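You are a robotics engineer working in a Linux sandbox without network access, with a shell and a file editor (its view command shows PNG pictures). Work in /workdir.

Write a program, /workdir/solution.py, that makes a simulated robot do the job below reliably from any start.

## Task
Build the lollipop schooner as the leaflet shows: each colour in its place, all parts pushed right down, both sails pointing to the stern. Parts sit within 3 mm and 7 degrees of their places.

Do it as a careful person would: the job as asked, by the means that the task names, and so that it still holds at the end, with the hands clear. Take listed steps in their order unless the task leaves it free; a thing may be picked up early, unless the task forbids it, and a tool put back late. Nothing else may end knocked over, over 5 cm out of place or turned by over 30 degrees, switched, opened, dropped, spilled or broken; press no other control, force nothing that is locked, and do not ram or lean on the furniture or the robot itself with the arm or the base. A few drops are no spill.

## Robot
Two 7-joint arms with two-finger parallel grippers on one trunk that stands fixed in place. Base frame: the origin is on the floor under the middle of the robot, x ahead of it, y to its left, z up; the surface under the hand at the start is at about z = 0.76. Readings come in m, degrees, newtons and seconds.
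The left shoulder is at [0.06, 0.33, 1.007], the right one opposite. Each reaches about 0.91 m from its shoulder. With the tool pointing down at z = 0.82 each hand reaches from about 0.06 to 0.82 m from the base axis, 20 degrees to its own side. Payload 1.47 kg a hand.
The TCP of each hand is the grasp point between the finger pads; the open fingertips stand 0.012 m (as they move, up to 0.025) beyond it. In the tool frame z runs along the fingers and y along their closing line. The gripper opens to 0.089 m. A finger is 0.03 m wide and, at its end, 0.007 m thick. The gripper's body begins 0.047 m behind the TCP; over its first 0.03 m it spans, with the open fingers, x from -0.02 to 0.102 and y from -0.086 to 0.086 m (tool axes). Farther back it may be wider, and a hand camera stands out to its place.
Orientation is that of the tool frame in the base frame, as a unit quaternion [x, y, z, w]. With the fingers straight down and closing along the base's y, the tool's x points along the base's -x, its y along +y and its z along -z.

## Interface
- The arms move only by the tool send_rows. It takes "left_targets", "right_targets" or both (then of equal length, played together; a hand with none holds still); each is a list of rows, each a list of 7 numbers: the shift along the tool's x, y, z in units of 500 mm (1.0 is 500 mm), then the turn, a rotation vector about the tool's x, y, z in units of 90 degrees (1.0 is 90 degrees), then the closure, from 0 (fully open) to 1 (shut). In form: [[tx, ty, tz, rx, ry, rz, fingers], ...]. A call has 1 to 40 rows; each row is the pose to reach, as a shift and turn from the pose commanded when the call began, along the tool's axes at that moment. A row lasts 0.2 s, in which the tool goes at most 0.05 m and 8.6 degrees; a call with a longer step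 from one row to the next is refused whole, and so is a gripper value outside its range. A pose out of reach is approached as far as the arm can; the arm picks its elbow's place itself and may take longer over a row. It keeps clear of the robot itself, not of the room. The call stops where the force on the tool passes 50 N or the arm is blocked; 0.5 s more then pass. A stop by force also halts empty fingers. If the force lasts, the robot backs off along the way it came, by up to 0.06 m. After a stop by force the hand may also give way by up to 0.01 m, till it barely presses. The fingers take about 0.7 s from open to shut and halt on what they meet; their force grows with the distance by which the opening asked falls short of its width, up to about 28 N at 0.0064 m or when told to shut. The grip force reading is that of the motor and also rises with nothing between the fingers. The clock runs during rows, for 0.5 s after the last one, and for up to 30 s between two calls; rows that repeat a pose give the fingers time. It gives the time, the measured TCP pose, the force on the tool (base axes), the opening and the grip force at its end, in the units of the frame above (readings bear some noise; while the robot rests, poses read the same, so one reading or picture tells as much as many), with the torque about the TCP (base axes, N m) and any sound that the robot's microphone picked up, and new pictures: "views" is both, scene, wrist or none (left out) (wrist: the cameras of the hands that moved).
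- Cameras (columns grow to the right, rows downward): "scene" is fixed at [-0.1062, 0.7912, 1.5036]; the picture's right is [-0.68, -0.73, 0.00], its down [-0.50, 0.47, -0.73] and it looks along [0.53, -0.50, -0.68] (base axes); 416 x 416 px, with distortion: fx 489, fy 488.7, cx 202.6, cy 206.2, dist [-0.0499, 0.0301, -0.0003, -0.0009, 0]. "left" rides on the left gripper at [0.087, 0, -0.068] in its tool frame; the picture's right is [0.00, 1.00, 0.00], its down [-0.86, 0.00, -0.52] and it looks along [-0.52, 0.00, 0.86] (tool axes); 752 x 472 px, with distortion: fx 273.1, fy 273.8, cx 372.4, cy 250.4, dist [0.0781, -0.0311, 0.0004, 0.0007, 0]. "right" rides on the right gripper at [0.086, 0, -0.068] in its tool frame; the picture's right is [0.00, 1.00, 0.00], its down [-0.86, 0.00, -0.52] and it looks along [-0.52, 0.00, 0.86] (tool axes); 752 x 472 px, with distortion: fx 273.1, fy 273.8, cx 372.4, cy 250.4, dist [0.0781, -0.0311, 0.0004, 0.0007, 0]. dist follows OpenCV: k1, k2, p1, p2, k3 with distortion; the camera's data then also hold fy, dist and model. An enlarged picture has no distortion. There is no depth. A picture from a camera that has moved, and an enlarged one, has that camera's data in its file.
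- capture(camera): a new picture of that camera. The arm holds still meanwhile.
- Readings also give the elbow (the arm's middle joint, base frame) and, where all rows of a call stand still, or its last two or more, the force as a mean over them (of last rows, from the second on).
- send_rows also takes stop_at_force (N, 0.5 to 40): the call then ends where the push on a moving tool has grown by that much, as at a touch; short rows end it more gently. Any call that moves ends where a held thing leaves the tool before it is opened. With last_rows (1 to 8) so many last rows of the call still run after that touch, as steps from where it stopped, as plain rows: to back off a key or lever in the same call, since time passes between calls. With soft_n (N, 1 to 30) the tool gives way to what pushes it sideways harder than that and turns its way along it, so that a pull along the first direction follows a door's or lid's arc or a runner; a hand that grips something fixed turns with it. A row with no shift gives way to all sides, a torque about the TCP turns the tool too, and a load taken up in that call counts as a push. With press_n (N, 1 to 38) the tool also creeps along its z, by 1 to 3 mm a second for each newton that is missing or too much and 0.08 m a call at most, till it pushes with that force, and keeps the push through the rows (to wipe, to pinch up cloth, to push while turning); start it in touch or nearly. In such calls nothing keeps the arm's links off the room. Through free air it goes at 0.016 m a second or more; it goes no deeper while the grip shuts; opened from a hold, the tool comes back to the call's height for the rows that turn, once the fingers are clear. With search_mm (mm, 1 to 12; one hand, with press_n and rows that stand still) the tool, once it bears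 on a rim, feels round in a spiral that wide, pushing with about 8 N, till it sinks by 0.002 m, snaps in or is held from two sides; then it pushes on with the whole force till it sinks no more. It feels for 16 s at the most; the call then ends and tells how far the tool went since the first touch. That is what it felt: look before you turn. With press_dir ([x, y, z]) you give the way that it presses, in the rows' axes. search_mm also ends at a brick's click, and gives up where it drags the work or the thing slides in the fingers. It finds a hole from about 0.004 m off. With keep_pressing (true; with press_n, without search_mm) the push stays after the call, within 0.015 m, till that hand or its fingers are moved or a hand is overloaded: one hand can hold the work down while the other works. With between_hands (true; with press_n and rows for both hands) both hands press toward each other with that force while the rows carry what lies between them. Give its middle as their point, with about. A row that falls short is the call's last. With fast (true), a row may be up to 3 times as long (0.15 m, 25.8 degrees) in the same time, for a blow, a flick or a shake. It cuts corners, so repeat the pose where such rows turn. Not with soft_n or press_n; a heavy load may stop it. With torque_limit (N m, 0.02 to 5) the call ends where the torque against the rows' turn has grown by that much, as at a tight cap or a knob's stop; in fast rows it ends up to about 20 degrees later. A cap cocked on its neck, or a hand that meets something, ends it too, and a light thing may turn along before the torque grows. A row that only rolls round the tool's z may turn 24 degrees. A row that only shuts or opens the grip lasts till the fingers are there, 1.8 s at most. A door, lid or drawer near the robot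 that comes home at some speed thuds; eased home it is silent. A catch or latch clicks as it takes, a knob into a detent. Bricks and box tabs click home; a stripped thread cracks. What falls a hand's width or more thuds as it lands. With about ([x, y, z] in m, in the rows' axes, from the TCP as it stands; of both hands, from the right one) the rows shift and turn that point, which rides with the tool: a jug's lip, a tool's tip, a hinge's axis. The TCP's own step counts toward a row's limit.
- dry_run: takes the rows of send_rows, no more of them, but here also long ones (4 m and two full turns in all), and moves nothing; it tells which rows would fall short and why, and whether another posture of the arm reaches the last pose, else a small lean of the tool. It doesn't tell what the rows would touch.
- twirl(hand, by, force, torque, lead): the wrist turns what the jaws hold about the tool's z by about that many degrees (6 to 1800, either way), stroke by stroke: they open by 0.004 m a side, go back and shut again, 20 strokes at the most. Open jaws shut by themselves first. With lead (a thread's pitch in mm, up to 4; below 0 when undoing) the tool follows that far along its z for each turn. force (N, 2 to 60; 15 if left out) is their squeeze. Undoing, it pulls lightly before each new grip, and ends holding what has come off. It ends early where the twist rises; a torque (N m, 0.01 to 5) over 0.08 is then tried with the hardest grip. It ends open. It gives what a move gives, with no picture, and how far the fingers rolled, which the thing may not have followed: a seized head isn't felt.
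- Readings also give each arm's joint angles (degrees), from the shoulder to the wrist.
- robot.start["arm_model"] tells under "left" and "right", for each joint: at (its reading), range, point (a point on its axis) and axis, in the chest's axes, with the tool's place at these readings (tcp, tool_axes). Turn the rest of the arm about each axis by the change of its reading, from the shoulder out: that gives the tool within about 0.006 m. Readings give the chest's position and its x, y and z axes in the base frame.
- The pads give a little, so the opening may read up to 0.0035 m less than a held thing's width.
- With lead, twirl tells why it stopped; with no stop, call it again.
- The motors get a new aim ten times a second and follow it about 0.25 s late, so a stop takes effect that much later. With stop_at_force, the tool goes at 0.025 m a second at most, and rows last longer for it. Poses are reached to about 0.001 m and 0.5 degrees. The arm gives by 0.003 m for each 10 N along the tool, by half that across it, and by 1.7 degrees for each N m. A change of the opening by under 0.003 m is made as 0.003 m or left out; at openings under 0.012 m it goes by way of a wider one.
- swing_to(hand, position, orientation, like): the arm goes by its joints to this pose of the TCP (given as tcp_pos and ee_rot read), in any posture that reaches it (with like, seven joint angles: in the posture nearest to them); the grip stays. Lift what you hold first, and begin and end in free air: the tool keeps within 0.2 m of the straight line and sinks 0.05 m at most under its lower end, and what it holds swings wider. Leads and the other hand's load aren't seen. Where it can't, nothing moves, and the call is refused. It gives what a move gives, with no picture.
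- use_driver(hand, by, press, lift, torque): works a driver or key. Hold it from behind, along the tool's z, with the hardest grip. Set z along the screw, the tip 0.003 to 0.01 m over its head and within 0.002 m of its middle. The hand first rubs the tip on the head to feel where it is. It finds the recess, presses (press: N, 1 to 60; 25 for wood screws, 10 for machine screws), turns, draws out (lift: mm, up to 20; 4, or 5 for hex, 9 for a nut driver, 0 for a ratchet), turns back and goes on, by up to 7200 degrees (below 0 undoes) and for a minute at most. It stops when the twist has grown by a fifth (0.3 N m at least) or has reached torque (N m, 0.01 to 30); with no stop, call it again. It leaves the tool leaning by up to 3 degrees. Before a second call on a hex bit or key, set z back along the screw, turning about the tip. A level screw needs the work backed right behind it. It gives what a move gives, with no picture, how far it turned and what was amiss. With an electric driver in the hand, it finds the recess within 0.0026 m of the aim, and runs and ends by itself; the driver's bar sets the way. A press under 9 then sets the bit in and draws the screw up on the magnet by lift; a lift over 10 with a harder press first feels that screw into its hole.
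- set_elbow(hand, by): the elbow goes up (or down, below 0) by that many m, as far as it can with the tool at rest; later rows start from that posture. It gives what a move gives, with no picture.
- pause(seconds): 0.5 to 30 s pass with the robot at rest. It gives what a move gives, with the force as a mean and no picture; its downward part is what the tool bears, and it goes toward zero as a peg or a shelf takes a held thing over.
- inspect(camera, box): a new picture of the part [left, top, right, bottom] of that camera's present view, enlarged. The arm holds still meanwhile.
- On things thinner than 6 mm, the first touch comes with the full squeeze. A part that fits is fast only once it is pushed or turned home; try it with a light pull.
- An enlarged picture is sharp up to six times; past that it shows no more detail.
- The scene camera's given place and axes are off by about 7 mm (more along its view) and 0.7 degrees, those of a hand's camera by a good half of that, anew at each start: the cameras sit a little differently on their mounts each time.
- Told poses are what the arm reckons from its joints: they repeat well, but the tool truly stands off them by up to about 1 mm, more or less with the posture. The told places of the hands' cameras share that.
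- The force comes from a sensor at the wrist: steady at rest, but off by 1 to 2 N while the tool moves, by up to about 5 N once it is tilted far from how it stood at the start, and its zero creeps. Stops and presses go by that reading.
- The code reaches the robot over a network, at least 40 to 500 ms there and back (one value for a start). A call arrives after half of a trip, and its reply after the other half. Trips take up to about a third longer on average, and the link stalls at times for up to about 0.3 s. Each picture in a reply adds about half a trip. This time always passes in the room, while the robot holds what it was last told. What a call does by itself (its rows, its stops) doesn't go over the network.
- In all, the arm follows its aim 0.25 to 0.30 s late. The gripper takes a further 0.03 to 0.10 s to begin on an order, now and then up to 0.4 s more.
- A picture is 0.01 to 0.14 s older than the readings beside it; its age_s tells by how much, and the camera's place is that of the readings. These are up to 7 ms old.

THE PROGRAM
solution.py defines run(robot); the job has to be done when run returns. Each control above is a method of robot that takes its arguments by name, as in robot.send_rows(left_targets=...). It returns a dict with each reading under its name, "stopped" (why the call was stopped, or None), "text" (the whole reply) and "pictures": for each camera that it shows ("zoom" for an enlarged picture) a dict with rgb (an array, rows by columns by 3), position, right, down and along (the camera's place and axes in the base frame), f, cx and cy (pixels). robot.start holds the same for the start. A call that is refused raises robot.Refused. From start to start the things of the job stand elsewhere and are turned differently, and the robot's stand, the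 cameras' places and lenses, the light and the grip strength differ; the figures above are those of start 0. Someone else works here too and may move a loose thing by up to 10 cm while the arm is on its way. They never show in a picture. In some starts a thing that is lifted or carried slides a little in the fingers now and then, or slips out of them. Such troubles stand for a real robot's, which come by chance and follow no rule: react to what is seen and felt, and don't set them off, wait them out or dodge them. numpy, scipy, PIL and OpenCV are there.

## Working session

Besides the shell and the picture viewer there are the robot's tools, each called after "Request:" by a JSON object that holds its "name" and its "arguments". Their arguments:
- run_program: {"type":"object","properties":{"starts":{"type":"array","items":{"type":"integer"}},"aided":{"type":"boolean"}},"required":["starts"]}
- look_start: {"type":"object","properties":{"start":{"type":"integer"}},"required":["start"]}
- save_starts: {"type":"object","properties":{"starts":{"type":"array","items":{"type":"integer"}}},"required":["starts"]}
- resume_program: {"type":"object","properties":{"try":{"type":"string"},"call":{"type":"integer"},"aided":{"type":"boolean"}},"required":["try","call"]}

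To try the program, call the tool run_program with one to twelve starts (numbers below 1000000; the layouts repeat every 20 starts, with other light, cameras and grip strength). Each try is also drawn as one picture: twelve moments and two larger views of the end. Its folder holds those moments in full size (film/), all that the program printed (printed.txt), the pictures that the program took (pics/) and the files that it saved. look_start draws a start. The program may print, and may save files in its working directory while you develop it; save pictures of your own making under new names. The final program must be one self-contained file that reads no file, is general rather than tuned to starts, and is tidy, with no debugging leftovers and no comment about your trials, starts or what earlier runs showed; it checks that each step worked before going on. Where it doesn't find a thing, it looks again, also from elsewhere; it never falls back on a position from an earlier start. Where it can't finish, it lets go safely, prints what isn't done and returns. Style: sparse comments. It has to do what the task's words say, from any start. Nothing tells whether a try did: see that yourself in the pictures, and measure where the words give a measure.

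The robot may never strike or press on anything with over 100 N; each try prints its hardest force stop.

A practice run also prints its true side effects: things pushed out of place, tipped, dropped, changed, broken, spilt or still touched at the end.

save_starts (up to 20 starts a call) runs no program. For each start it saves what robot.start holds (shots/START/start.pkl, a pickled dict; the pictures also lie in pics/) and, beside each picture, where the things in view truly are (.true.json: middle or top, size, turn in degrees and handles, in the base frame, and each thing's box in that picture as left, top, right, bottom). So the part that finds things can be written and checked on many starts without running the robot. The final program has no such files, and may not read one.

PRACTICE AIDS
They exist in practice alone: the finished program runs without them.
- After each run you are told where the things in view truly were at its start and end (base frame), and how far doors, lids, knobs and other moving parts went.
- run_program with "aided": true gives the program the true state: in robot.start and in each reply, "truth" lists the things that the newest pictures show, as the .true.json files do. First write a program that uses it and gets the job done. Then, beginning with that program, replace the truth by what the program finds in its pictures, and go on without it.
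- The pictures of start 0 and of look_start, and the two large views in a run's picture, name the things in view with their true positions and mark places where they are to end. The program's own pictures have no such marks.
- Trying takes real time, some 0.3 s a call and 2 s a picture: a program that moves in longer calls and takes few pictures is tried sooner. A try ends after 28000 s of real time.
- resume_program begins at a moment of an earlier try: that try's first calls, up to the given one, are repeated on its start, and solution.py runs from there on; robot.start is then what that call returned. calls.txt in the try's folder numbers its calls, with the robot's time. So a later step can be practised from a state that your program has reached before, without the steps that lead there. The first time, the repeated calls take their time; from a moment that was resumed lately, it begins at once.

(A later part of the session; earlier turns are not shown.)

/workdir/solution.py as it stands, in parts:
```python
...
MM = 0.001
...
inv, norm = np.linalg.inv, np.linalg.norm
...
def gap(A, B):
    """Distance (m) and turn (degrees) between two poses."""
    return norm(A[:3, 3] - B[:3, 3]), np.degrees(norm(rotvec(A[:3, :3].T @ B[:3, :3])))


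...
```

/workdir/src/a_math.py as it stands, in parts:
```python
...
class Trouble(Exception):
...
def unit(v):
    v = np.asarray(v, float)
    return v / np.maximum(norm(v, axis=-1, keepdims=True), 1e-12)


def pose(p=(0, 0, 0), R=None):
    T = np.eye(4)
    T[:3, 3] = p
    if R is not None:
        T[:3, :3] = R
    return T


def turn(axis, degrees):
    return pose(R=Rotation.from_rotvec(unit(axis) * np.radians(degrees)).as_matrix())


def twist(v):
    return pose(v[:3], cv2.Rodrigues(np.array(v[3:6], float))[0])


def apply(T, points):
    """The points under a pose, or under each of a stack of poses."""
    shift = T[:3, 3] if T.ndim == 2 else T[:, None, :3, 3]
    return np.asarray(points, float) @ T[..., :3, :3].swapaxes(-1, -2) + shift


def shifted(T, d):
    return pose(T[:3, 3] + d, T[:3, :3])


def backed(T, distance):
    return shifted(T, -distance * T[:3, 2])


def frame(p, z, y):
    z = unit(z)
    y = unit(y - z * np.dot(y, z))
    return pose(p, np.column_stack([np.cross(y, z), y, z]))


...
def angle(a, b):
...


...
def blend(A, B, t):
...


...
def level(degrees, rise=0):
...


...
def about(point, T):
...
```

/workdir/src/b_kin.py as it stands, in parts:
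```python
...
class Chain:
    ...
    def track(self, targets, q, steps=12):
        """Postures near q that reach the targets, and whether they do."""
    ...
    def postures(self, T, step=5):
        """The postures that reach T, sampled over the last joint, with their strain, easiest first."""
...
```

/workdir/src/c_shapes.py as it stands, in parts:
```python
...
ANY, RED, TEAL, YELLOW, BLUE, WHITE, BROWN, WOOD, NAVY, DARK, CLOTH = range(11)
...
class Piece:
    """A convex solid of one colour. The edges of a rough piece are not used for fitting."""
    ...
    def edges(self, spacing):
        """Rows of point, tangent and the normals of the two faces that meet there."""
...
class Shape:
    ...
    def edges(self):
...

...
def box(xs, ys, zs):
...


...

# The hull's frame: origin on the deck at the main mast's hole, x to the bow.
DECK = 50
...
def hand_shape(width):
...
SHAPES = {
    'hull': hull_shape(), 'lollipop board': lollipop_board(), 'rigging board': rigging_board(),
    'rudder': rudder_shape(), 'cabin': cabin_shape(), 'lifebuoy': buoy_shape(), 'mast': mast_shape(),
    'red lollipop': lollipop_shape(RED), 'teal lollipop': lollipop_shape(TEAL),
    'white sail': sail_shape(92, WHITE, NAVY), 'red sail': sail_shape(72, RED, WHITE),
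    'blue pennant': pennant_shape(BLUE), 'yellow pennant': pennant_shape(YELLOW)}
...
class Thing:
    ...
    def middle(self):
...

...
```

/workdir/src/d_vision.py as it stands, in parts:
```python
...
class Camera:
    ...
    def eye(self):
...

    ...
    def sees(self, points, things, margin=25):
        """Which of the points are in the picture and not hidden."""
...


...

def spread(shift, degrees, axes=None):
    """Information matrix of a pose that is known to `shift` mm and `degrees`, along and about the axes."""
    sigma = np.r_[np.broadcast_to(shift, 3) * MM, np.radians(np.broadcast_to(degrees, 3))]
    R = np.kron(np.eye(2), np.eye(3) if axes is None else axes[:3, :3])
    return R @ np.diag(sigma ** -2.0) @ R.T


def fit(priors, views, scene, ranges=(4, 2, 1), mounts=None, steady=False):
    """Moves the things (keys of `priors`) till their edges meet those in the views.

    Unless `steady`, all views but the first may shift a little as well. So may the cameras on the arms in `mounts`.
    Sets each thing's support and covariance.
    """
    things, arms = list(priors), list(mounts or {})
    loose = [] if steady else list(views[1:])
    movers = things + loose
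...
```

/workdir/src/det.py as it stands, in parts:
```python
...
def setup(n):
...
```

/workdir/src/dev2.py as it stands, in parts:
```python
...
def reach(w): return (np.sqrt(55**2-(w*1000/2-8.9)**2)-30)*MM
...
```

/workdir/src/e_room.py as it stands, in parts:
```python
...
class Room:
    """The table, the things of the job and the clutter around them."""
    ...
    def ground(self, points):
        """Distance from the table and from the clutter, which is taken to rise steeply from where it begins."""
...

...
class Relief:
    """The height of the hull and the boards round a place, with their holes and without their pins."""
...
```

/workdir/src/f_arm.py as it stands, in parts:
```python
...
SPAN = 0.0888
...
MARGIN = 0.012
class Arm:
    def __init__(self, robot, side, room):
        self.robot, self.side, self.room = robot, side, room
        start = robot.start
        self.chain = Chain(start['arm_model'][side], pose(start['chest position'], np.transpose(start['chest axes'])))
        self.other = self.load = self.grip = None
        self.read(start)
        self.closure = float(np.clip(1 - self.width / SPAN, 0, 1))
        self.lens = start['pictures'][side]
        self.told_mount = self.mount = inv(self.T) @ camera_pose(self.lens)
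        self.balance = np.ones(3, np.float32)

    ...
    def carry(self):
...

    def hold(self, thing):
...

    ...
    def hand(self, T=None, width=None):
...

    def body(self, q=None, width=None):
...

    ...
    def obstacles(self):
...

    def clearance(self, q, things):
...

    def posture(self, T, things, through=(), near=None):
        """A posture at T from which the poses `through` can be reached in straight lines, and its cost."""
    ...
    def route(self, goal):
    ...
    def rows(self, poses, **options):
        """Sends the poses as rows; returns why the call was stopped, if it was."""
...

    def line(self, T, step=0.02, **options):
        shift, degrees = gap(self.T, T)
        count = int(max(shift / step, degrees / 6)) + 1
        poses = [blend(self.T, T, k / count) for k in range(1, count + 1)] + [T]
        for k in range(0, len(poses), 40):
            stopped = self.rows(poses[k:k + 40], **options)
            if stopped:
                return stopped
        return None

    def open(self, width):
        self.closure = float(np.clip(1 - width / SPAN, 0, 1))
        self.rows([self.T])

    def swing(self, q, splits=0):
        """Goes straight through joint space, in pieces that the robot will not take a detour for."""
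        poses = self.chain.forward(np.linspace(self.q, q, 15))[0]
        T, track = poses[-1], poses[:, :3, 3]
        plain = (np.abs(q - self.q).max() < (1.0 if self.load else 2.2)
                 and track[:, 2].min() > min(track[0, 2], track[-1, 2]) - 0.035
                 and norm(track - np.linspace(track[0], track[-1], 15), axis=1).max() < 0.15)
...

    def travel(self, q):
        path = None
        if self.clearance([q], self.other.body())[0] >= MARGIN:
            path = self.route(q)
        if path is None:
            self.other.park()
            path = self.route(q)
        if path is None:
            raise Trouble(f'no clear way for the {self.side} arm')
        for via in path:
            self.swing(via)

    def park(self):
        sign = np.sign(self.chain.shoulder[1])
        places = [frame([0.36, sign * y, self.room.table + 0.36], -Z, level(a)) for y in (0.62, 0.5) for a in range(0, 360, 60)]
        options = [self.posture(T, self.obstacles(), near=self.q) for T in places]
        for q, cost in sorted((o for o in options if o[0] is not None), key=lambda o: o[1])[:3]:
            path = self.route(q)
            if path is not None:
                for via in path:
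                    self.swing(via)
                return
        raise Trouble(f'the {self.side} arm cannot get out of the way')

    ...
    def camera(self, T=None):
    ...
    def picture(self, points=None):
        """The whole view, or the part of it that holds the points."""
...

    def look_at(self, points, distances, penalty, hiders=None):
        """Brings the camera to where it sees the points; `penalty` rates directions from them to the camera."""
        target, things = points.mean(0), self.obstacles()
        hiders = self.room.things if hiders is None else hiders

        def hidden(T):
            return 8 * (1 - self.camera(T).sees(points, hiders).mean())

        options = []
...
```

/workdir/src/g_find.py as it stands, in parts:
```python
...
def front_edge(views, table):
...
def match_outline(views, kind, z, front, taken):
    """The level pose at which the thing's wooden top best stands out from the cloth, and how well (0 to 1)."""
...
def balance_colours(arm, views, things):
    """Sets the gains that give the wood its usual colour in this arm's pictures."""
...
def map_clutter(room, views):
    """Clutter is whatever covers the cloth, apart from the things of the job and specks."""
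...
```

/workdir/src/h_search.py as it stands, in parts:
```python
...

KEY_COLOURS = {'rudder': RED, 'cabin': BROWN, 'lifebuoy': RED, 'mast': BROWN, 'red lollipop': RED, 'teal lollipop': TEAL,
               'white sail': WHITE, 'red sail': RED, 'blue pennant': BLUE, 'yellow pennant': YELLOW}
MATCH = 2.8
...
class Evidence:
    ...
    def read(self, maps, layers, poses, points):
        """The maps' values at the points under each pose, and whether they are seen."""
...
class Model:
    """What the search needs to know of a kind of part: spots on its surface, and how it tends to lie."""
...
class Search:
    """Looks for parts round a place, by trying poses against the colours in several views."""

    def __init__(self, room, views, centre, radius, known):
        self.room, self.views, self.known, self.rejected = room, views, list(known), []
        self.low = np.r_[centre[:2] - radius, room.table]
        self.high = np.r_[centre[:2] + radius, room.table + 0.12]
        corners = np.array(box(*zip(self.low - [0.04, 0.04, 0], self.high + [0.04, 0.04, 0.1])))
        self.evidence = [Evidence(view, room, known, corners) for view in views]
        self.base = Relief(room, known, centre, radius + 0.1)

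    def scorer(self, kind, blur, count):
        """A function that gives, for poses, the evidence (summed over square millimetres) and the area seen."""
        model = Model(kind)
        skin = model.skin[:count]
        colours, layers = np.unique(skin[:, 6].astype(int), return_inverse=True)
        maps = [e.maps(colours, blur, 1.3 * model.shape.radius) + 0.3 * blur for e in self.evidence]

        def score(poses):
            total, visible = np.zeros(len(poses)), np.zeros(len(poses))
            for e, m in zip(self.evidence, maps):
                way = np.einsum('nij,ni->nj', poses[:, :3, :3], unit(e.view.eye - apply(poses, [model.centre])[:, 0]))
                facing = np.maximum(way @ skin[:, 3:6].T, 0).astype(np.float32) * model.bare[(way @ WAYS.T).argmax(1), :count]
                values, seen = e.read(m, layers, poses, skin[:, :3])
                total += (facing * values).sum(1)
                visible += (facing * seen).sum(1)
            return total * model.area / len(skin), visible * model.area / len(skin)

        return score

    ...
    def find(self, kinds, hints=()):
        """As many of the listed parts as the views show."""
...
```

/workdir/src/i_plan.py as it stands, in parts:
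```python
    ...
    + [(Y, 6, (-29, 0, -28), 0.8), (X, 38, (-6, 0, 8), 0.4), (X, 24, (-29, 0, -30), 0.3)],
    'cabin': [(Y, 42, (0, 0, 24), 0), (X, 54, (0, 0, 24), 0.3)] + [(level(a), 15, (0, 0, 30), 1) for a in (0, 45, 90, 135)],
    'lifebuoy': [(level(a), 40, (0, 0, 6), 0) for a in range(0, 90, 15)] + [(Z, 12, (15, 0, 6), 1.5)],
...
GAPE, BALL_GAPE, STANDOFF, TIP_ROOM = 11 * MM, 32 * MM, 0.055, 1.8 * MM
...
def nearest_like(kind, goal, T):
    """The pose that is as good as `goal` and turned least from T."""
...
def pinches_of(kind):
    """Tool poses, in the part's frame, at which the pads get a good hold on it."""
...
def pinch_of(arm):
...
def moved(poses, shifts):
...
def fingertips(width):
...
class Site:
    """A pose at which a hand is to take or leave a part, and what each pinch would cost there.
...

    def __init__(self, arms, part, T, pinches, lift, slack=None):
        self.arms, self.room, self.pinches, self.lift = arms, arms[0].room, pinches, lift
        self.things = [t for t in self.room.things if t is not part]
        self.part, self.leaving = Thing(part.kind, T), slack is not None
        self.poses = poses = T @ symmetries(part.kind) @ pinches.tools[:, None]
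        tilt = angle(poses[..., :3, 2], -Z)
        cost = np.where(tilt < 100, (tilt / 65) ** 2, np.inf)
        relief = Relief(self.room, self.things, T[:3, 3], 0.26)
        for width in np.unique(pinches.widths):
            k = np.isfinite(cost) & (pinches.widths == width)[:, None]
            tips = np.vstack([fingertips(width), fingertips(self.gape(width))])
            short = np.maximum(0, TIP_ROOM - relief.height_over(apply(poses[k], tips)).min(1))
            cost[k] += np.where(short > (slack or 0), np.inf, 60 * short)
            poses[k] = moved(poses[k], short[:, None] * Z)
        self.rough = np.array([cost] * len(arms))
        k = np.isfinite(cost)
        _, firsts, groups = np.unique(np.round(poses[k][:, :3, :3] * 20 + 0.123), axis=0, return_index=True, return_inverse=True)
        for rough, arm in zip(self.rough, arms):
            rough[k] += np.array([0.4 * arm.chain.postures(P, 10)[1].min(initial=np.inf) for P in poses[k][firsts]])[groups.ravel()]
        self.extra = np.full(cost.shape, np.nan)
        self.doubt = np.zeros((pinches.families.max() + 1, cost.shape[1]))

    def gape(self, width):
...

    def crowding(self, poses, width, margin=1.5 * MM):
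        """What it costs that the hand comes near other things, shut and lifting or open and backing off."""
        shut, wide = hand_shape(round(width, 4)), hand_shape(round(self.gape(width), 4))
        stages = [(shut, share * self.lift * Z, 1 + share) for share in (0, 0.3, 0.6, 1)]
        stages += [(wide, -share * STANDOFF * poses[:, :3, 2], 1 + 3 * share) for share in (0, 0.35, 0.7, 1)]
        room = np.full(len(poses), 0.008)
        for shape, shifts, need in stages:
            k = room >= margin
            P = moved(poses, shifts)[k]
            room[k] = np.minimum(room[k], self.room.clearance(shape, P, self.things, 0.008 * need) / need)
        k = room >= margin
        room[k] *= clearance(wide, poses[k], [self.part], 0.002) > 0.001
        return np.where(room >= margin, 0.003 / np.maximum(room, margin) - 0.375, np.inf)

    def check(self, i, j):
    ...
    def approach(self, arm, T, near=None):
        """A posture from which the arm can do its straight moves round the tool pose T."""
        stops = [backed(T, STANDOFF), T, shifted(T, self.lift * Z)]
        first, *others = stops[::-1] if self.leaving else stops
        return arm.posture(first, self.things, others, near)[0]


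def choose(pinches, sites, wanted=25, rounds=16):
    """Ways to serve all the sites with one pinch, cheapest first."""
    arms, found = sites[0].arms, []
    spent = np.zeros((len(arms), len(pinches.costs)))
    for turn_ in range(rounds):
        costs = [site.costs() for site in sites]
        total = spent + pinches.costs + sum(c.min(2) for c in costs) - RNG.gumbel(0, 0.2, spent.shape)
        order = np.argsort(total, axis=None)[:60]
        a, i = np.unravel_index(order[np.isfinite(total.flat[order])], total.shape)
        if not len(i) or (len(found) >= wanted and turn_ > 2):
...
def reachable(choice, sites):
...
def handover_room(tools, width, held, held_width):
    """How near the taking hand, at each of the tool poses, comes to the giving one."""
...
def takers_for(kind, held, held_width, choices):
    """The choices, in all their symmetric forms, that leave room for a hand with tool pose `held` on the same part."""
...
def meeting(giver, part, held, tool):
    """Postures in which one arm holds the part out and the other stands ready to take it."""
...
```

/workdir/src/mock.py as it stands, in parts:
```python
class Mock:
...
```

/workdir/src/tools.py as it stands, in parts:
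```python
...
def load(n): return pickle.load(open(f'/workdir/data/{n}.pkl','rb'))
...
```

```bash
cd /workdir; export OMP_NUM_THREADS=1 OPENBLAS_NUM_THREADS=1; python3 - <<'E'
s=open('src/i_plan.py').read()
s=s.replace(" + [(level(a), 15, (0, 0, 30), 1) for a in (0, 45, 90, 135)],",",")
s=s.replace("""    def __init__(self, arms, part, T, pinches, lift, slack=None):
        self.arms, self.room, self.pinches, self.lift = arms, arms[0].room, pinches, lift
""","""    def __init__(self, arms, part, T, pinches, lift, slack=None, margin=2 * MM):
        self.arms, self.room, self.pinches, self.lift, self.margin = arms, arms[0].room, pinches, lift, margin
""")
s=s.replace("""    def crowding(self, poses, width, margin=1.5 * MM):""","""    def crowding(self, poses, width):""")
s=s.replace("""        room = np.full(len(poses), 0.008)
        for shape, shifts, need in stages:
            k = room >= margin
            P = moved(poses, shifts)[k]
            room[k] = np.minimum(room[k], self.room.clearance(shape, P, self.things, 0.008 * need) / need)
        k = room >= margin
        room[k] *= clearance(wide, poses[k], [self.part], 0.002) > 0.001
        return np.where(room >= margin, 0.003 / np.maximum(room, margin) - 0.375, np.inf)
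""","""        room = np.full(len(poses), 0.008)
        for shape, shifts, need in stages:
            k = room >= self.margin
            P = moved(poses, shifts)[k]
            room[k] = np.minimum(room[k], self.room.clearance(shape, P, self.things, 0.008 * need) / need + 0.5 * MM)
        k = room >= self.margin
        room[k] *= clearance(wide, poses[k], [self.part], 0.002) > 0.0005
        return np.where(room >= self.margin, 0.003 / np.maximum(room, self.margin) - 0.375, np.inf)
""")
s=s.replace('''        return arm.posture(first, self.things, others, near)[0]
''','''        return arm.posture(first, self.things, others, near)[0]

    def handy(self, arm):
        """For the one pinch that the arm has: the best tool pose and a posture to begin from."""
        variants = np.flatnonzero(np.isfinite(self.rough[0, 0]))
        costs = self.rough[0, 0, variants] + self.check(0 * variants, variants)
        for j in variants[np.argsort(costs)[:np.isfinite(costs).sum()]]:
            q = self.approach(arm, self.poses[0, j], arm.q)
            if q is not None:
                return self.poses[0, j], q
        return None, None
''')
s=s.replace('''        _, firsts, groups = np.unique(np.round(poses[k][:, :3, :3] * 20 + 0.123), axis=0, return_index=True, return_inverse=True)
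''','''        keys = np.round(poses[k][:, :3, :3] * 20 + 0.123).reshape(-1, 9) @ 41.0 ** np.arange(9)
        _, firsts, groups = np.unique(keys, return_index=True, return_inverse=True)
''').replace("[groups.ravel()]","[groups]")
open('src/i_plan.py','w').write(s)

s=open('src/d_vision.py').read()
a=s.index("def spread("); b=s.index("def fit(")
s=s[:a]+'''def spread(shift, degrees, axes=np.eye(3), lever=(0, 0, 0)):
    """Information matrix of a pose known to `shift` mm and `degrees` in these axes, at `lever` from its middle."""
    sigma = np.r_[np.broadcast_to(shift, 3) * MM, np.radians(np.broadcast_to(degrees, 3))]
    A = np.eye(6)
    A[:3, 3:] = np.cross(lever, np.eye(3))
    A = np.kron(np.eye(2), axes[:3, :3].T) @ A
    return A.T @ np.diag(sigma ** -2.0) @ A


'''+s[b:]
open('src/d_vision.py','w').write(s)

s=open('src/f_arm.py').read()
s=s.replace("self.other = self.load = self.grip = None","self.other = self.load = self.grip = self.pinch = None")
a=s.index("    def line(self"); b=s.index("    def open(")
s=s[:a]+'''    def line(self, *stops, step=0.02, **options):
        poses = []
        for a, b in zip((self.T,) + stops, stops):
            shift, degrees = gap(a, b)
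            count = int(max(shift / step, degrees / 6, degrees * 0.001 / step)) + 1
            poses += [blend(a, b, k / count) for k in range(1, count + 1)]
        poses.append(stops[-1])
        for k in range(0, len(poses), 40):
            stopped = self.rows(poses[k:k + 40], **options)
            if stopped:
                return stopped
        return None

'''+s[b:]
s=s.replace('''        self.closure = float(np.clip(1 - width / SPAN, 0, 1))
        self.rows([self.T])
''','''        closure = float(np.clip(1 - width / SPAN, 0, 1))
        if abs(closure - self.closure) > 0.005:
            self.closure = closure
            self.rows([self.T])

    def grasps(self, width):
        """Whether the opening is that of a hold on something this wide."""
        return max(width - 4 * MM, 0.2 * width) < self.width < width + 2.5 * MM
''')
s=s.replace('''    def park(self):''','''    def bodies(self, poses):
        """The arm as it will stand at these tool poses, going there in straight lines."""
        Q = self.chain.track(np.array(poses), np.tile(self.q, (len(poses), 1)))[0]
        return [thing for q in Q for thing in self.body(q, self.width + 0.02)]

    def make_room(self, poses):
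        if self.other.clearance([self.other.q], self.bodies(poses))[0] < MARGIN:
            self.other.park()

    def park(self):''')
a=s.index("    def look_at(")
s=s[:a]+'''    def look_at(self, points, distances, penalty, hiders, keep_off=()):
        """Brings the camera to where it sees the points, if it can; `penalty` rates directions from them to it."""
        target, things = points.mean(0), self.obstacles() + list(keep_off)

        def hidden(T):
            return 8 * (1 - self.camera(T).sees(points, hiders).mean())

        options = []
        for rise, bearing in itertools.product((20, 32, 45, 58, 72), range(0, 360, 24)):
            way = level(bearing, rise)
            cost = penalty(way)
            for roll, aim in itertools.product(range(0, 360, 45), (-4, 18)) if cost < 6 else []:
                C = frame(target, -way, -Z) @ turn(Z, roll) @ turn(X, -aim) @ inv(self.mount)
                lean = (angle(C[:3, 2], -Z) / 60) ** 2
                for k, distance in enumerate(distances) if lean < 2 else []:
                    T = shifted(C, way * distance)
                    if 0.25 < norm(T[:3, 3] - 0.25 * T[:3, 2] - self.chain.shoulder) < 0.66:
                        options.append((cost + 0.4 * k + lean + 2 * norm(T[:3, 3] - self.T[:3, 3]), T))
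        options.sort(key=lambda o: o[0])
        away, found = self.camera().eye - target, [(12, None)]
        if 0.8 * min(distances) < norm(away) < 1.1 * max(distances) and self.clearance([self.q], things)[0] > MARGIN:
            found.append((penalty(unit(away)) + hidden(self.T), self.q))
        for k in range(0, len(options), 60):
            lowest = min(cost for cost, _ in found)
            batch = [o for o in options[k:k + 60] if o[0] < lowest + 0.3]
            if not batch or (k > 240 and lowest < 7):
                break
            for (cost, T), room in zip(batch, self.room.clearance(self.hand().shape, np.array([T for _, T in batch]), things, 0.03)):
                if room > 0.025 and len(self.chain.postures(T, 15)[0]) and (cost := cost + hidden(T)) < lowest + 0.3:
                    q, strain = self.posture(T, things, near=self.q)
                    found.append((cost + 0.5 * strain, q))
                    lowest = min(lowest, found[-1][0])
        for _, q in sorted(found, key=lambda o: o[0])[:4]:
            if q is None or q is self.q or self.reach(q):
                return q is not None
        return False
'''
s=s.replace('''    def travel(self, q):
        path = None
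        if self.clearance([q], self.other.body())[0] >= MARGIN:
            path = self.route(q)
        if path is None:
            self.other.park()
            path = self.route(q)
        if path is None:
            raise Trouble(f'no clear way for the {self.side} arm')
        for via in path:
            self.swing(via)
''','''    def reach(self, q):
        """Goes to the posture if there is a clear way."""
        path = self.route(q)
        for via in path or []:
            self.swing(via)
        return path is not None

    def travel(self, q):
        if self.other.clearance([self.other.q], self.body(q))[0] < MARGIN or not self.reach(q):
            self.other.park()
            if not self.reach(q):
                raise Trouble(f'no clear way for the {self.side} arm')
''')
s=s.replace('''        for q, cost in sorted((o for o in options if o[0] is not None), key=lambda o: o[1])[:3]:
            path = self.route(q)
            if path is not None:
                for via in path:
                    self.swing(via)
                return
        raise Trouble(f'the {self.side} arm cannot get out of the way')''','''        if not any(self.reach(q) for q, _ in sorted((o for o in options if o[0] is not None), key=lambda o: o[1])[:4]):
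            raise Trouble(f'the {self.side} arm cannot get out of the way')''')
open('src/f_arm.py','w').write(s)
E
cat > src/j_job.py <<'E'


# ---------------------------------------------------------------- the job

# Where a part goes in the hull's frame, over what stretch it is guided, and how far it may drop at the end (mm).
Place = collections.namedtuple('Place', 'name kind at travel slack mast', defaults=(0, None))
MAIN_MAST, FOREMAST = Place('main mast', 'mast', (0, 0, 0), 23), Place('foremast', 'mast', (102, 0, 0), 23)
STEPS = [
    [Place('rudder', 'rudder', (-110, 0, 0), 19, 4), Place('cabin', 'cabin', (-59, 0, 0), 9, 2)],
    [Place('lifebuoy', 'lifebuoy', (-59, 0, 26), 9)],
    [MAIN_MAST, FOREMAST],
    [Place('aft port lollipop', 'red lollipop', (22, 33, 41), 24, 11),
     Place('fore port lollipop', 'teal lollipop', (70, 33, 41), 24, 11),
     Place('aft starboard lollipop', 'teal lollipop', (22, -33, 41), 24, 11),
     Place('fore starboard lollipop', 'red lollipop', (70, -33, 41), 24, 11)],
    [Place('mainsail', 'white sail', (0, 0, 45), 120, 0, MAIN_MAST), Place('foresail', 'red sail', (102, 0, 45), 120, 0, FOREMAST)],
    [Place('main pennant', 'blue pennant', (0, 0, 150), 15, 0, MAIN_MAST),
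     Place('fore pennant', 'yellow pennant', (102, 0, 150), 15, 0, FOREMAST)]]
PLACES = [place for step in STEPS for place in step]
NARROW, LIFT = 0.014, 0.055
LEVEL = spread([3, 3, 0.7], [0.1, 0.1, 1.5])


def hover_height(place):
    return (max(place.travel, 28 if place.kind == 'rudder' else 0) + 18) * MM


def round_about(points, margin):
    return (np.reshape(points, (-1, 1, 3)) + np.array(box(*[(-margin, margin)] * 3))).reshape(-1, 3)


def whereabouts(thing, margin=0.012):
    return round_about(apply(thing.T, thing.shape.corners[::7]), margin)


def plain(thing):
    """Whether the last fit found the thing's edges."""
    return thing.support > 0.5 and thing.lines > 15


class Scene:
    """Keeps track of where the things are."""

    def __init__(self, robot):
        self.room = Room()
        self.arms = left, right = [Arm(robot, side, self.room) for side in ('left', 'right')]
        left.other, right.other = right, left
        self.hull, self.boards, self.mounted, self.missing = None, [], {}, []

    def loose(self):
        taken = [self.hull, *self.boards, *self.mounted.values(), *(arm.load for arm in self.arms)]
        return [t for t in self.room.things if t not in taken]

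    def lose(self, part):
        self.room.things.remove(part)
        self.mounted = {place: t for place, t in self.mounted.items() if t is not part}
        self.missing.append(part)
        for arm in self.arms:
            if arm.load is part:
                arm.hold(None)

    def refit(self, priors, views, ranges, **options):
        """Fits the things; what is mounted moves with the hull."""
        before = self.hull.T
        fit(priors, views, self.room.things, ranges, **options)
        for thing in self.mounted.values():
            if thing not in priors:
                thing.T = self.hull.T @ inv(before) @ thing.T

    def overview(self):
        for arm, y in zip(self.arms, (0.42, -0.08)):
            q = arm.posture(frame([0.39, y, self.room.table + 0.4], -Z, Y), self.room.things, near=arm.q)[0]
            arm.travel(q)
        return [arm.picture() for arm in self.arms]

    def outline_of(self, kind, views, height, taken):
        T, score = match_outline(views, kind, self.room.table + height * MM, self.room.front, taken)
        if score < 0.35:
            raise Trouble(f'the {kind} is not to be seen')
        return T

    def views_of(self, centre, radius, bearing=0, zoom=False):
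        """Pictures of a place from all sides."""
        points = centre + radius * np.array(box((-0.7, 0, 0.7), (-0.7, 0, 0.7), (0,)))
        window = round_about(centre, radius * np.array([1, 1, 0.5]).max()) if zoom else None
        arms = sorted((arm for arm in self.arms if not arm.load), key=lambda arm: norm(arm.chain.shoulder - centre))
        distances, views = np.array([1, 1.17, 1.4]) * (0.13 + radius), []
        for arm in arms:
            if not arm.other.load:
                arm.make_room([frame(centre + [0, dy, 0.2], -Z, Y) for dy in (-0.12, 0.12)])
            arm.open(NARROW)
            for way in (level(bearing + a, rise) for a, rise in ((72, 52), (0, 66), (288, 52), (180, 55))):
                if arm.look_at(points, distances, lambda w: (angle(w, way) / 20) ** 2, [t for t in self.room.things if t.kind in SHAPES]):
                    views.append(arm.picture(window))
            if len(views) > 2:
                break
        return views

    def survey(self):
        room = self.room
        for arm in self.arms:
            arm.open(NARROW)
            arm.line(shifted(arm.T, Z * (room.table + 0.38 - arm.T[2, 3])), step=0.045)
        views = self.overview()
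        room.front, self.boards = front_edge(views, room.table), []
        for _ in range(2):
            T = self.outline_of('lollipop board', views, 9, self.boards)
            self.boards.append(Thing('lollipop board', T @ turn(Z, 180 * (T[0, 0] < 0))))
        self.boards = [Thing(kind, t.T) for kind, t in zip(('lollipop board', 'rigging board'), sorted(self.boards, key=lambda t: t.T[1, 3]))]
        room.front = max(room.front, min(apply(t.T, t.shape.corners)[:, 0].min() for t in self.boards) - 0.04)
        self.hull = Thing('hull', self.outline_of('hull', views, DECK, self.boards))
        room.things = fixtures = [self.hull] + self.boards
        fit({t: spread([8, 8, 0.2], [0.05, 0.05, 2]) for t in fixtures}, views, [], (16, 10, 6, 4))
        for arm in self.arms:
            balance_colours(arm, views, fixtures)
        map_clutter(room, views)
        room.things = fixtures + [Thing('unknown', t.T, Shape([Piece(box((-130, 130), (-145, 145), (0, top)), ANY)], 30))
                                  for t, top in zip(self.boards, (100, 195))]
        close = [self.views_of(t.T[:3, 3] + 0.03 * Z, 0.165) for t in self.boards]
        views += close[0] + close[1]
        deck = apply(self.hull.T, MM * np.array(box((-124, 25, 174), (-50, 50), (1,))))
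        for arm, bearing in zip(self.arms, (120, 240)):
            if arm.look_at(deck, (0.27, 0.33, 0.4), lambda w: (angle(w, level(bearing, 55)) / 25) ** 2, fixtures):
                views.append(arm.picture(deck))
        room.things = list(fixtures)
        fit({t: spread([5, 5, 0.2], [0.05, 0.05, 1]) for t in fixtures}, views, [], (14, 9, 5, 3, 2, 1.5),
            {arm: spread(5, 0.4) for arm in self.arms})
        for arm in self.arms:
            balance_colours(arm, views, fixtures)
        map_clutter(room, views)
        self.missing = [Thing(place.kind, self.boards[place.kind.split()[-1] in ('mast', 'sail', 'pennant')].T) for place in PLACES]
        for board, pictures in zip(self.boards, close):
            self.search(pictures, board.T[:3, 3], 0.25, [t for t in self.missing if t.T is board.T])

    def search(self, views, centre, radius, wanted):
        found = Search(self.room, views, centre, radius, self.room.things).find([t.kind for t in wanted], wanted)
        for thing in found:
            self.missing.remove(min((t for t in self.missing if t.kind == thing.kind), key=lambda t: norm(t.middle - thing.middle)))
            self.room.things.append(thing)
        if found:
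            fit({t: spread(2, 6) for t in found}, views, self.room.things, (3, 2, 1.5))

    def look_over(self, centre, radius, bearing=0):
        """Brings the knowledge of a place up to date and looks there for what is missing."""
        views = self.views_of(centre, radius, bearing)
        if len(views) < 2:
            return
        for fixture in [self.hull] + self.boards:
            if fixture.distance(centre[None], 0.3)[0] < radius:
                self.refit({fixture: LEVEL}, views, (8, 4, 2), steady=True)
                if fixture.support < 0.4 and fixture.lines > 100:
                    return self.find_again(fixture)
        for thing in self.loose():
            if norm((thing.middle - centre)[:2]) < radius + 0.03:
                fit({thing: spread(1.5, 4)}, views, self.room.things, (3, 2, 1.5), steady=True)
                if thing.support < 0.55 and thing.lines > 40:
                    self.lose(thing)
        self.search(views, centre, radius + 0.03, list(self.missing))

    def find_again(self, fixture):
        """Finds the hull or a board after it has been moved."""
        views, before = self.overview(), fixture.T
        others = [t for t in [self.hull] + self.boards if t is not fixture]
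        T = self.outline_of(fixture.kind, views, (before[2, 3] - self.room.table) / MM, others)
        fixture.T = min(T, T @ turn(Z, 180 * (fixture is not self.hull)), key=lambda T: gap(T, before)[1])
        fit({fixture: spread([8, 8, 0.2], [0.05, 0.05, 2])}, views, others, (16, 10, 6, 4, 2))
        riders = self.mounted.values() if fixture is self.hull else [
            t for t in self.loose() if fixture.shape.distance(apply(inv(before), t.middle[None]) * [1, 1, 0], 1)[0] == 0]
        for thing in riders:
            thing.T = fixture.T @ inv(before) @ thing.T

    def locate(self, part):
        """Looks for a missing part where it was last known to be, and then all along the table."""
        last = np.r_[max(part.middle[0], self.room.front + 0.06), part.middle[1], self.room.table + 0.025]
        sweep = [np.array([self.room.front + 0.17, y, last[2]]) for y in np.arange(-0.45, 0.8, 0.24)]
        places = [(last, 0.125, 0), (last, 0.17, 40)] + [(p, 0.18, 20) for p in sorted(sweep, key=lambda p: norm(p - last))]
        for place in places:
            if part in self.missing:
                self.look_over(*place)
        if part in self.missing:
            raise Trouble(f'the {part.kind} is nowhere to be seen')

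    def goal(self, place):
        """Where the part belongs, going by the mast as it stands if it sits on one."""
        if place.mast in self.mounted:
            mast = self.mounted[place.mast].T
            return frame(apply(mast, place.at[2] * MM * Z), mast[:3, 2], self.hull.T[:3, 1])
        return self.hull.T @ pose(np.array(place.at) * MM)

    def error(self, place, part):
        """How far the part is from its place (in the hull's axes), and by what turn."""
        goal = nearest_like(part.kind, self.goal(place), part.T)
        return (part.middle - apply(goal, part.shape.middle)) @ self.hull.T[:3, :3], gap(goal, part.T)[1]

    def base_priors(self, place):
        mast = self.mounted.get(place.mast)
        if mast:
            return {mast: spread([1.2, 1.2, 0.7], 2, lever=mast.T[:3, 3] - 0.012 * Z - mast.middle)}
        return {self.hull: LEVEL}

    def watch(self, arm, points, subjects, later=(), unlike=None):
        """Pictures of the points from the arm as it stands and, across its line of sight, from the other one."""
        own = unit(arm.camera().eye - points.mean(0))

        def penalty(way):
            return 4 * (way @ own) ** 2 + 5 * (way[2] - 0.55) ** 2 + (0 if unlike is None else 5 * (angle(way, unlike) < 35))

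        hiders, arms = [t for t in self.room.things if t not in subjects], [arm]
        arm.other.open(NARROW)
        if arm.other.look_at(points, (0.17, 0.22, 0.3), penalty, hiders, arm.bodies([arm.T, *later])):
            arms.append(arm.other)
        return [a.picture(round_about(points, 0.022)) for a in arms]


class Builder(Scene):
    def grip_prior(self, arm, slip=1):
        return spread([2.5 * slip, 0.7, 2.5 * slip], [2.5, 5 * slip, 2.5], arm.T, apply(arm.T, 0.014 * Z) - arm.load.middle)

    def see_load(self, arm, views, priors=None):
        """Finds the held part in the views, also if it has slid in the fingers."""
        part = arm.load
        self.refit({part: self.grip_prior(arm), **(priors or {})}, views, (7, 4, 2.5, 1.5))
        if part.support < 0.6:
            held, pivot = arm.T @ arm.grip, apply(arm.T, 0.014 * Z)
            slides = RNG.normal(size=(3000, 6)) * [0.009, 0.001, 0.009, 0.06, 0.45, 0.06] * RNG.random((3000, 1)) ** 0.5
            poses = np.array([about(pivot, pose(R=arm.T[:3, :3]) @ twist(s) @ pose(R=arm.T[:3, :3].T)) @ held for s in slides])
            others = [t for t in self.room.things if t is not part]
            slid = Search(self.room, views, pivot, part.shape.radius + 0.04, others, aloft=True).best(part.kind, poses)
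            if slid.support > part.support + 0.05:
                part.T = slid.T
                self.refit({part: self.grip_prior(arm), **(priors or {})}, views, (3, 2, 1.5))
        if not plain(part):
            arm.carry()
        return plain(part)

    def place_site(self, place, part, arms, pinches, margin=2 * MM):
        return Site(arms, part, self.goal(place), pinches, hover_height(place), place.slack * MM, margin)

    def plan(self, part, place):
        """A site and a choice for taking the part: one that lets the same hand mount it, or else pass it on."""
        pinches = pinches_of(part.kind)
        source, target = Site(self.arms, part, part.T, pinches, LIFT), self.place_site(place, part, self.arms, pinches)
        direct = next((c for c in choose(pinches, [source, target])[:40] if reachable(c, [source, target])), None)
        if direct and direct.cost < 5.5:
            return source, direct
        givers = choose(pinches, [source], 300)
        takers = [c for c in choose(pinches, [target], 200)]
        options = [] if direct is None else [(direct.cost - 3, direct)]
        for giver in varied(givers)[:30]:
            if len(options) < 5 and reachable(giver, [source]):
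                held = inv(part.T) @ giver.poses[0]
                for taker in takers_for(part.kind, held, giver.width, [c for c in takers if c.arm is not giver.arm])[:4]:
                    if reachable(taker, [target]) and meeting(giver.arm, part, held, taker.tool):
                        options.append((giver.cost + taker.cost, giver))
                        break
        return source, min(options, key=lambda o: o[0])[1] if options else None

    def close_on(self, arm, part, T, width):
        """Goes in along the fingers and grips."""
        stopped = arm.line(backed(T, STANDOFF - 0.01), T, step=0.005, stop_at_force=4)
        if stopped and gap(arm.T, T)[0] < 3 * MM:
            arm.line(backed(arm.T, 1.5 * MM))
        if not stopped or gap(arm.T, T)[0] < 5 * MM:
            arm.open(0)
            if arm.grasps(width):
                arm.hold(part)
                arm.pinch = width
                return True
            arm.open(max(width + GAPE, NARROW))
        arm.line(backed(T, STANDOFF), step=0.01)
        return False

    def pick(self, part, site, choice):
        arm, T = choice.arm, choice.poses[0]
        before, q = part.T, site.approach(arm, T, arm.q)
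        arm.open(site.gape(choice.width))
        arm.travel(q)
        arm.make_room([T, shifted(T, site.lift * Z)])
        fit({part: spread([1.5, 1.5, 0.7], 3)}, [arm.picture(whereabouts(part, 0.02))], self.room.things, (4, 2.5, 1.5))
        shift = norm(part.middle - apply(before, part.shape.middle))
        if part.lines > 15 and (not plain(part) or shift > 4 * MM):
            self.lose(part)
            raise Trouble(f'the {part.kind} is not where it was')
        seen = part.T @ inv(before) @ T
        T = shifted(seen, Z * max(0, T[2, 3] - seen[2, 3] - 0.5 * MM))
        if not self.close_on(arm, part, T, choice.width):
            self.lose(part)
            raise Trouble(f'no hold on the {part.kind}')
        self.mounted = {place: t for place, t in self.mounted.items() if t is not part}
        if arm.line(shifted(arm.T, site.lift * Z), step=0.005, stop_at_force=12) or not arm.grasps(choice.width):
            raise Trouble(f'the {part.kind} did not come along')
        return arm

    def pass_on(self, giver, place):
        """Hands the part to the other arm, in a pinch that serves to mount it."""
        part, taker = giver.load, giver.other
        pinches = pinches_of(part.kind)
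        target = self.place_site(place, part, [taker], pinches)
        takers = choose(pinches, [target], 200)
        for _ in range(3):
            held = inv(giver.grip)
            for choice in takers_for(part.kind, held, giver.pinch, takers)[:20]:
                if postures := reachable(choice, [target]) and meeting(giver, part, held, choice.tool):
                    break
            else:
                break
            taker.open(max(choice.width + GAPE, NARROW))
            giver.travel(postures[0])
            if not taker.reach(postures[1]):
                continue
            before = part.T
            if not self.see_load(giver, [arm.picture(whereabouts(part)) for arm in (taker, giver)]):
                raise Trouble(f'the {part.kind} is not in the hand')
            T = nearest_like(part.kind, part.T, before) @ choice.tool
            giver.hold(part)
            if handover_room(T[None], choice.width, giver.T, giver.pinch)[0] > 1.5 * MM and self.close_on(taker, part, T, choice.width):
                giver.hold(None)
                giver.open(max(giver.pinch + GAPE, NARROW))
                giver.line(backed(giver.T, STANDOFF), step=0.01)
                return taker
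        raise Trouble(f'the {part.kind} cannot be passed to the other hand')

    def insert(self, arm, place, site):
        """Lines the part up with its place by sight, and lowers it by feel."""
        part, unlike = arm.load, None
        for attempt in range(5):
            goal = nearest_like(part.kind, self.goal(place), part.T)
            T, priors = goal @ inv(arm.grip), self.base_priors(place)
            mouth = apply(goal, [0, 0, part.shape.corners[:, 2].min() + max(place.travel * MM, 0.038 * (part.kind == 'rudder'))])
            points = np.vstack([mouth + 0.002 * Z, apply(part.T, key_points(part.kind))])
            later = [T, backed(T, STANDOFF)]
            arm.make_room(later)
            views = self.watch(arm, points, [part, *priors], later, unlike)
            unlike = unit(views[-1].eye - mouth)
            if not self.see_load(arm, views, priors):
                if attempt or not arm.grasps(arm.pinch):
                    raise Trouble(f'the {part.kind} is not in the hand')
                continue
            arm.hold(part)
            if not all(map(plain, priors)):
                if attempt:
                    raise Trouble(f'the place of the {place.name} is not to be seen')
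                continue
            goal = nearest_like(part.kind, self.goal(place), part.T)
            T, up = goal @ inv(arm.grip), goal[:3, 2]
            hover = shifted(T, up * hover_height(place))
            short = max(0, self.hull.T[2, 3] + 1.2 * MM - apply(T, fingertips(arm.pinch))[:, 2].min())
            if short > (place.slack + 3) * MM or clearance(arm.hand().shape, shifted(T, up * short)[None], site.things)[0] < 0.5 * MM:
                return False
            if np.greater(gap(arm.T, hover), (0.012, 7)).any():
                arm.line(hover, step=0.01)
                continue
            if self.lower(arm, place, shifted(T, up * short), up, [backed(hover, 0)], feel=attempt > 0):
                return True
            arm.line(shifted(arm.T, up * ((hover - arm.T)[:3, 3] @ up)), step=0.006)
        raise Trouble(f'the {place.name} does not go on')

    def lower(self, arm, place, T, up, via=(), feel=False):
        """Pushes the part down its guide till it is home; says whether it is."""
        def left():
            return (arm.T - T)[:3, 3] @ up

        home = shifted(T, -1.5 * MM * up)
        arm.line(*via, home, step=0.004, stop_at_force=4)
        entered = left() < (place.travel - 4) * MM - (T @ arm.grip - self.goal(place))[:3, 3] @ up
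        if left() > 1.5 * MM and not entered and feel:
            arm.rows([arm.T] * 3, press_n=8, search_mm=4, press_dir=(-up @ arm.T[:3, :3]).tolist())
            entered = True
        if left() > 1.5 * MM and entered:
            arm.line(shifted(arm.T, -up * (left() + 1.5 * MM)), step=0.003, stop_at_force=9, soft_n=3)
        return left() < 2.5 * MM

    def let_go(self, arm, gape):
        arm.hold(None)
        arm.open(gape)
        arm.line(backed(arm.T, STANDOFF), step=0.01)

    def verify(self, arm, place):
        """Measures how the part sits; says whether it is home."""
        part, unlike = self.mounted[place], None
        for _ in range(2):
            part.T = nearest_like(part.kind, self.goal(place), part.T)
            priors = self.base_priors(place)
            views = self.watch(arm, apply(part.T, key_points(part.kind, True)), [part, *priors], unlike=unlike)
            self.refit({part: spread([1.5, 1.5, 4], [3, 3, 8]), **priors}, views, (6, 3.5, 2, 1.5))
            if plain(part):
                shift, degrees = self.error(place, part)
                return norm(shift) < 2.4 * MM and degrees < 5
            unlike = unit(views[-1].eye - part.middle)
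        self.lose(part)
        raise Trouble(f'the {place.name} is not in its place')

    def mount(self, part, place, source, choice):
        arm = self.pick(part, source, choice)
        for _ in range(4):
            site = self.place_site(place, part, [arm], pinch_of(arm), 1 * MM)
            q = site.handy(arm)[1]
            if q is None:
                arm = self.pass_on(arm, place)
                continue
            arm.travel(q)
            if self.insert(arm, place, site):
                self.mounted[place] = part
                self.let_go(arm, site.gape(arm.pinch))
                if not self.verify(arm, place):
                    del self.mounted[place]
                    raise Trouble(f'the {place.name} does not sit right')
                return
        raise Trouble(f'no way to hold the {part.kind} for its place')

    def do_next(self, step):
        places = sorted((p for p in step if p not in self.mounted), key=lambda p: 0)
        for part in [t for t in self.missing if t.kind in [p.kind for p in places]]:
            self.locate(part)
        for place in places:
            for part in (t for t in self.loose() if t.kind == place.kind):
                source, choice = self.plan(part, place)
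                if choice:
                    return self.mount(part, place, source, choice)
        raise Trouble('no plan')

    def recover(self):
        for arm in self.arms:
            if arm.load:
                raise SystemExit

    def build(self):
        self.survey()
        for step in STEPS:
            for _ in range(4 * len(step) + 2):
                if all(place in self.mounted for place in step):
                    break
                try:
                    self.do_next(step)
                except Trouble as trouble:
                    print(f'Trouble: {trouble}.')
                    self.recover()
            else:
                return


def varied(choices):
    """The choices in order of cost, but with like ones put off."""
    counts, ranked = collections.Counter(), []
    for c in choices:
        key = (c.arm.side, c.width, *np.round(c.tool[:3, 2] * 2.5), *np.round(c.tool[:3, 0]), round(c.tool[2, 3] / 0.015))
        ranked.append((c.cost + 0.7 * counts[key], c))
        counts[key] += 1
    return [c for _, c in sorted(ranked, key=lambda o: o[0])]


def key_points(kind, mounted=False):
    """Points of a part that a picture has to show."""
    points = {'rudder': [(0, 0, 0), (0, 0, 14), (-30, 0, -30), (10, 0, 8)], 'cabin': box((-24, 24), (-18, 18), (4,)) + [(0, 0, 33)],
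              'lifebuoy': box((-14, 14), (-14, 14), (8,)), 'mast': [(0, 0, z) for z in ((3, 45, 100, 160) if mounted else (-20, 0, 25, 50))],
              'lollipop': [(0, 0, z) for z in ((-38, -22, 0, 10) if mounted else (-64, -52, 0))],
              'sail': [(0, 0, 0), (0, 0, 25), (0, 0, 50), (-55, 0, 10)], 'pennant': [(0, 0, -8), (0, 0, 2), (0, 0, 19), (-36, 0, 11)]}
    return np.array(points[kind.split()[-1]]) * MM


def run(robot):
    Builder(robot).build()
E
python3 - <<'E'
s=open('/workdir/src/h_search.py').read()
s=s.replace("def __init__(self, room, views, centre, radius, known):","def __init__(self, room, views, centre, radius, known, aloft=False):")
s=s.replace("""        self.low = np.r_[centre[:2] - radius, room.table]
        self.high = np.r_[centre[:2] + radius, room.table + 0.12]
""","""        self.low = np.r_[centre[:2] - radius, centre[2] - radius if aloft else room.table]
        self.high = np.r_[centre[:2] + radius, centre[2] + radius if aloft else room.table + 0.12]
""")
s=s.replace("self.base = Relief(room, known, centre, radius + 0.1)","self.base = None if aloft else Relief(room, known, centre, radius + 0.1)")
s=s.replace('''        model = Model(kind)
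        over = self.base''','''        if self.base is None:
            return np.zeros(len(poses))
        model = Model(kind)
        over = self.base''')
open('/workdir/src/h_search.py','w').write(s)
E
cat > src/plan0.py <<'E'
# offline planning test over the layouts with true poses
exec(open('/workdir/src/det.py').read().split("if __name__")[0]); exec(open('/workdir/src/mock.py').read())
def scene(n):
    V,F,T,room=setup(n); B=Builder(Mock(n)); B.room.__dict__.update(room.__dict__); B.hull=F[0]; B.boards=F[1:]
    B.room.things+=[Thing(k,P) for k,P,_ in pickle.load(open(f'/workdir/data/det{n}.pkl','rb'))]
    return B
if __name__=='__main__':
  for n in map(int,sys.argv[1:]):
    B=scene(n); s=f'{n}'; t0=time.time()
    for step in STEPS:
        for place in step:
            best=None
            for part in [t for t in B.loose() if t.kind==place.kind]:
                source,c=B.plan(part,place)
                if c: break
            tl=lambda T: f'{angle(T[:3,2],-Z):.0f}'
            s+=f" {place.kind[:2]+place.kind.split()[-1][0]}:"+(f"{c.arm.side[0].upper()}{c.cost:.1f}"+('H' if len(c.poses)==1 else '') if c else 'NONE')
            part.T=B.goal(place); B.mounted[place]=part
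    print(s,round(time.time()-t0),flush=True)
E
(timeout 550 python3 src/plan0.py 20 21 22 > /tmp/d1.txt 2>&1 & timeout 550 python3 src/plan0.py 30 31 32 > /tmp/d2.txt 2>&1; wait); tail -n 20 /tmp/d1.txt /tmp/d2.txt
```

```text
==> /tmp/d1.txt <==
20 rur:R5.5 cac:R0.2 lil:NONE mam:L0.2 mam:L0.3 rel:NONE tel:NONE tel:R4.6 rel:NONE whs:L0.5 res:L0.5 blp:L1.7 yep:L1.7 17
21 rur:NONE cac:L0.3 lil:R3.6 mam:L0.2 mam:L0.2 rel:NONE tel:NONE tel:NONE rel:NONE whs:L0.5 res:L0.5 blp:L2.8 yep:L2.0 12
22 rur:NONE cac:L0.6 lil:NONE mam:L0.2 mam:L0.2 rel:R4.2 tel:NONE tel:L5.0 rel:NONE whs:L0.6 res:L0.5 blp:NONE yep:L1.6 15

==> /tmp/d2.txt <==
30 rur:NONE cac:L0.8 lil:NONE mam:L0.2 mam:L0.2 rel:NONE tel:NONE tel:NONE rel:R3.9 whs:L0.5 res:L0.5 blp:L1.8 yep:L1.5 18
31 rur:NONE cac:L0.4 lil:NONE mam:L0.2 mam:L0.2 rel:R4.3 tel:L4.1 tel:NONE rel:NONE whs:L0.5 res:L0.5 blp:L1.8 yep:L1.8 12
32 rur:L1.9H cac:L0.4 lil:NONE mam:L0.2 mam:L0.2 rel:NONE tel:R4.3 tel:NONE rel:L4.6 whs:L0.5 res:L0.7 blp:L2.0 yep:L1.9 13
```

```bash
cd /workdir; export OMP_NUM_THREADS=1 OPENBLAS_NUM_THREADS=1; cat > /tmp/p.py <<'E'
exec(open('/workdir/src/plan0.py').read().split("if __name__")[0])
B=scene(22)
for place in PLACES[:9]:
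    part=[t for t in B.loose() if t.kind==place.kind][0]
    p=pinches_of(part.kind); S=[Site(B.arms,part,part.T,p,LIFT),B.place_site(place,part,B.arms,p)]
    ok=[np.isfinite(s.rough).any(2) for s in S]
    C=choose(p,S)
    print(place.name,'z',part.T[2,3].round(4),[o.sum(1) for o in ok],(ok[0]&ok[1]).sum(1),[(np.isfinite(s.extra).sum(),np.isinf(s.extra).sum()) for s in S],len(C),[[s.approach(c.arm,T) is not None for s,T in zip(S,c.poses)] for c in C[:3]])
    if len(C)==0:
        for s in S:
            i,j=np.nonzero(np.isinf(s.extra)); import collections; cnt=collections.Counter()
            for a,b in list(zip(i,j))[:40]:
                w=p.widths[a]; P=s.poses[a,b]
                for nm,sh,Q in (('shut',w,P),('up',w,shifted(P,Z*s.lift)),('wide',s.gape(w),P),('back',s.gape(w),backed(P,STANDOFF))):
                    h=hand_shape(round(sh,4))
                    if B.room.ground(apply(Q,h.corners)).min()<0.0015: cnt[nm+' ground']+=1
                    for t in s.things+[s.part]*(nm=='wide'):
                        if clearance(h,Q[None],[t])[0]<0.0015: cnt[nm+' '+t.kind]+=1
            print('    ',dict(cnt))
    part.T=B.goal(place); B.mounted[place]=part
E
python3 /tmp/p.py
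```

```text
Traceback (most recent call last):
  File "/tmp/p.py", line 1, in <module>
    exec(open('/workdir/src/plan0.py').read().split("if __name__")[0])
    ~~~~^^^^^^^^^^^^^^^^^^^^^^^^^^^^^^^^^^^^^^^^^^^^^^^^^^^^^^^^^^^^^^
  File "<string>", line 2
    exec(open('/workdir/src/det.py').read().split("
                                                  ^
SyntaxError: unterminated string literal (detected at line 2)
```

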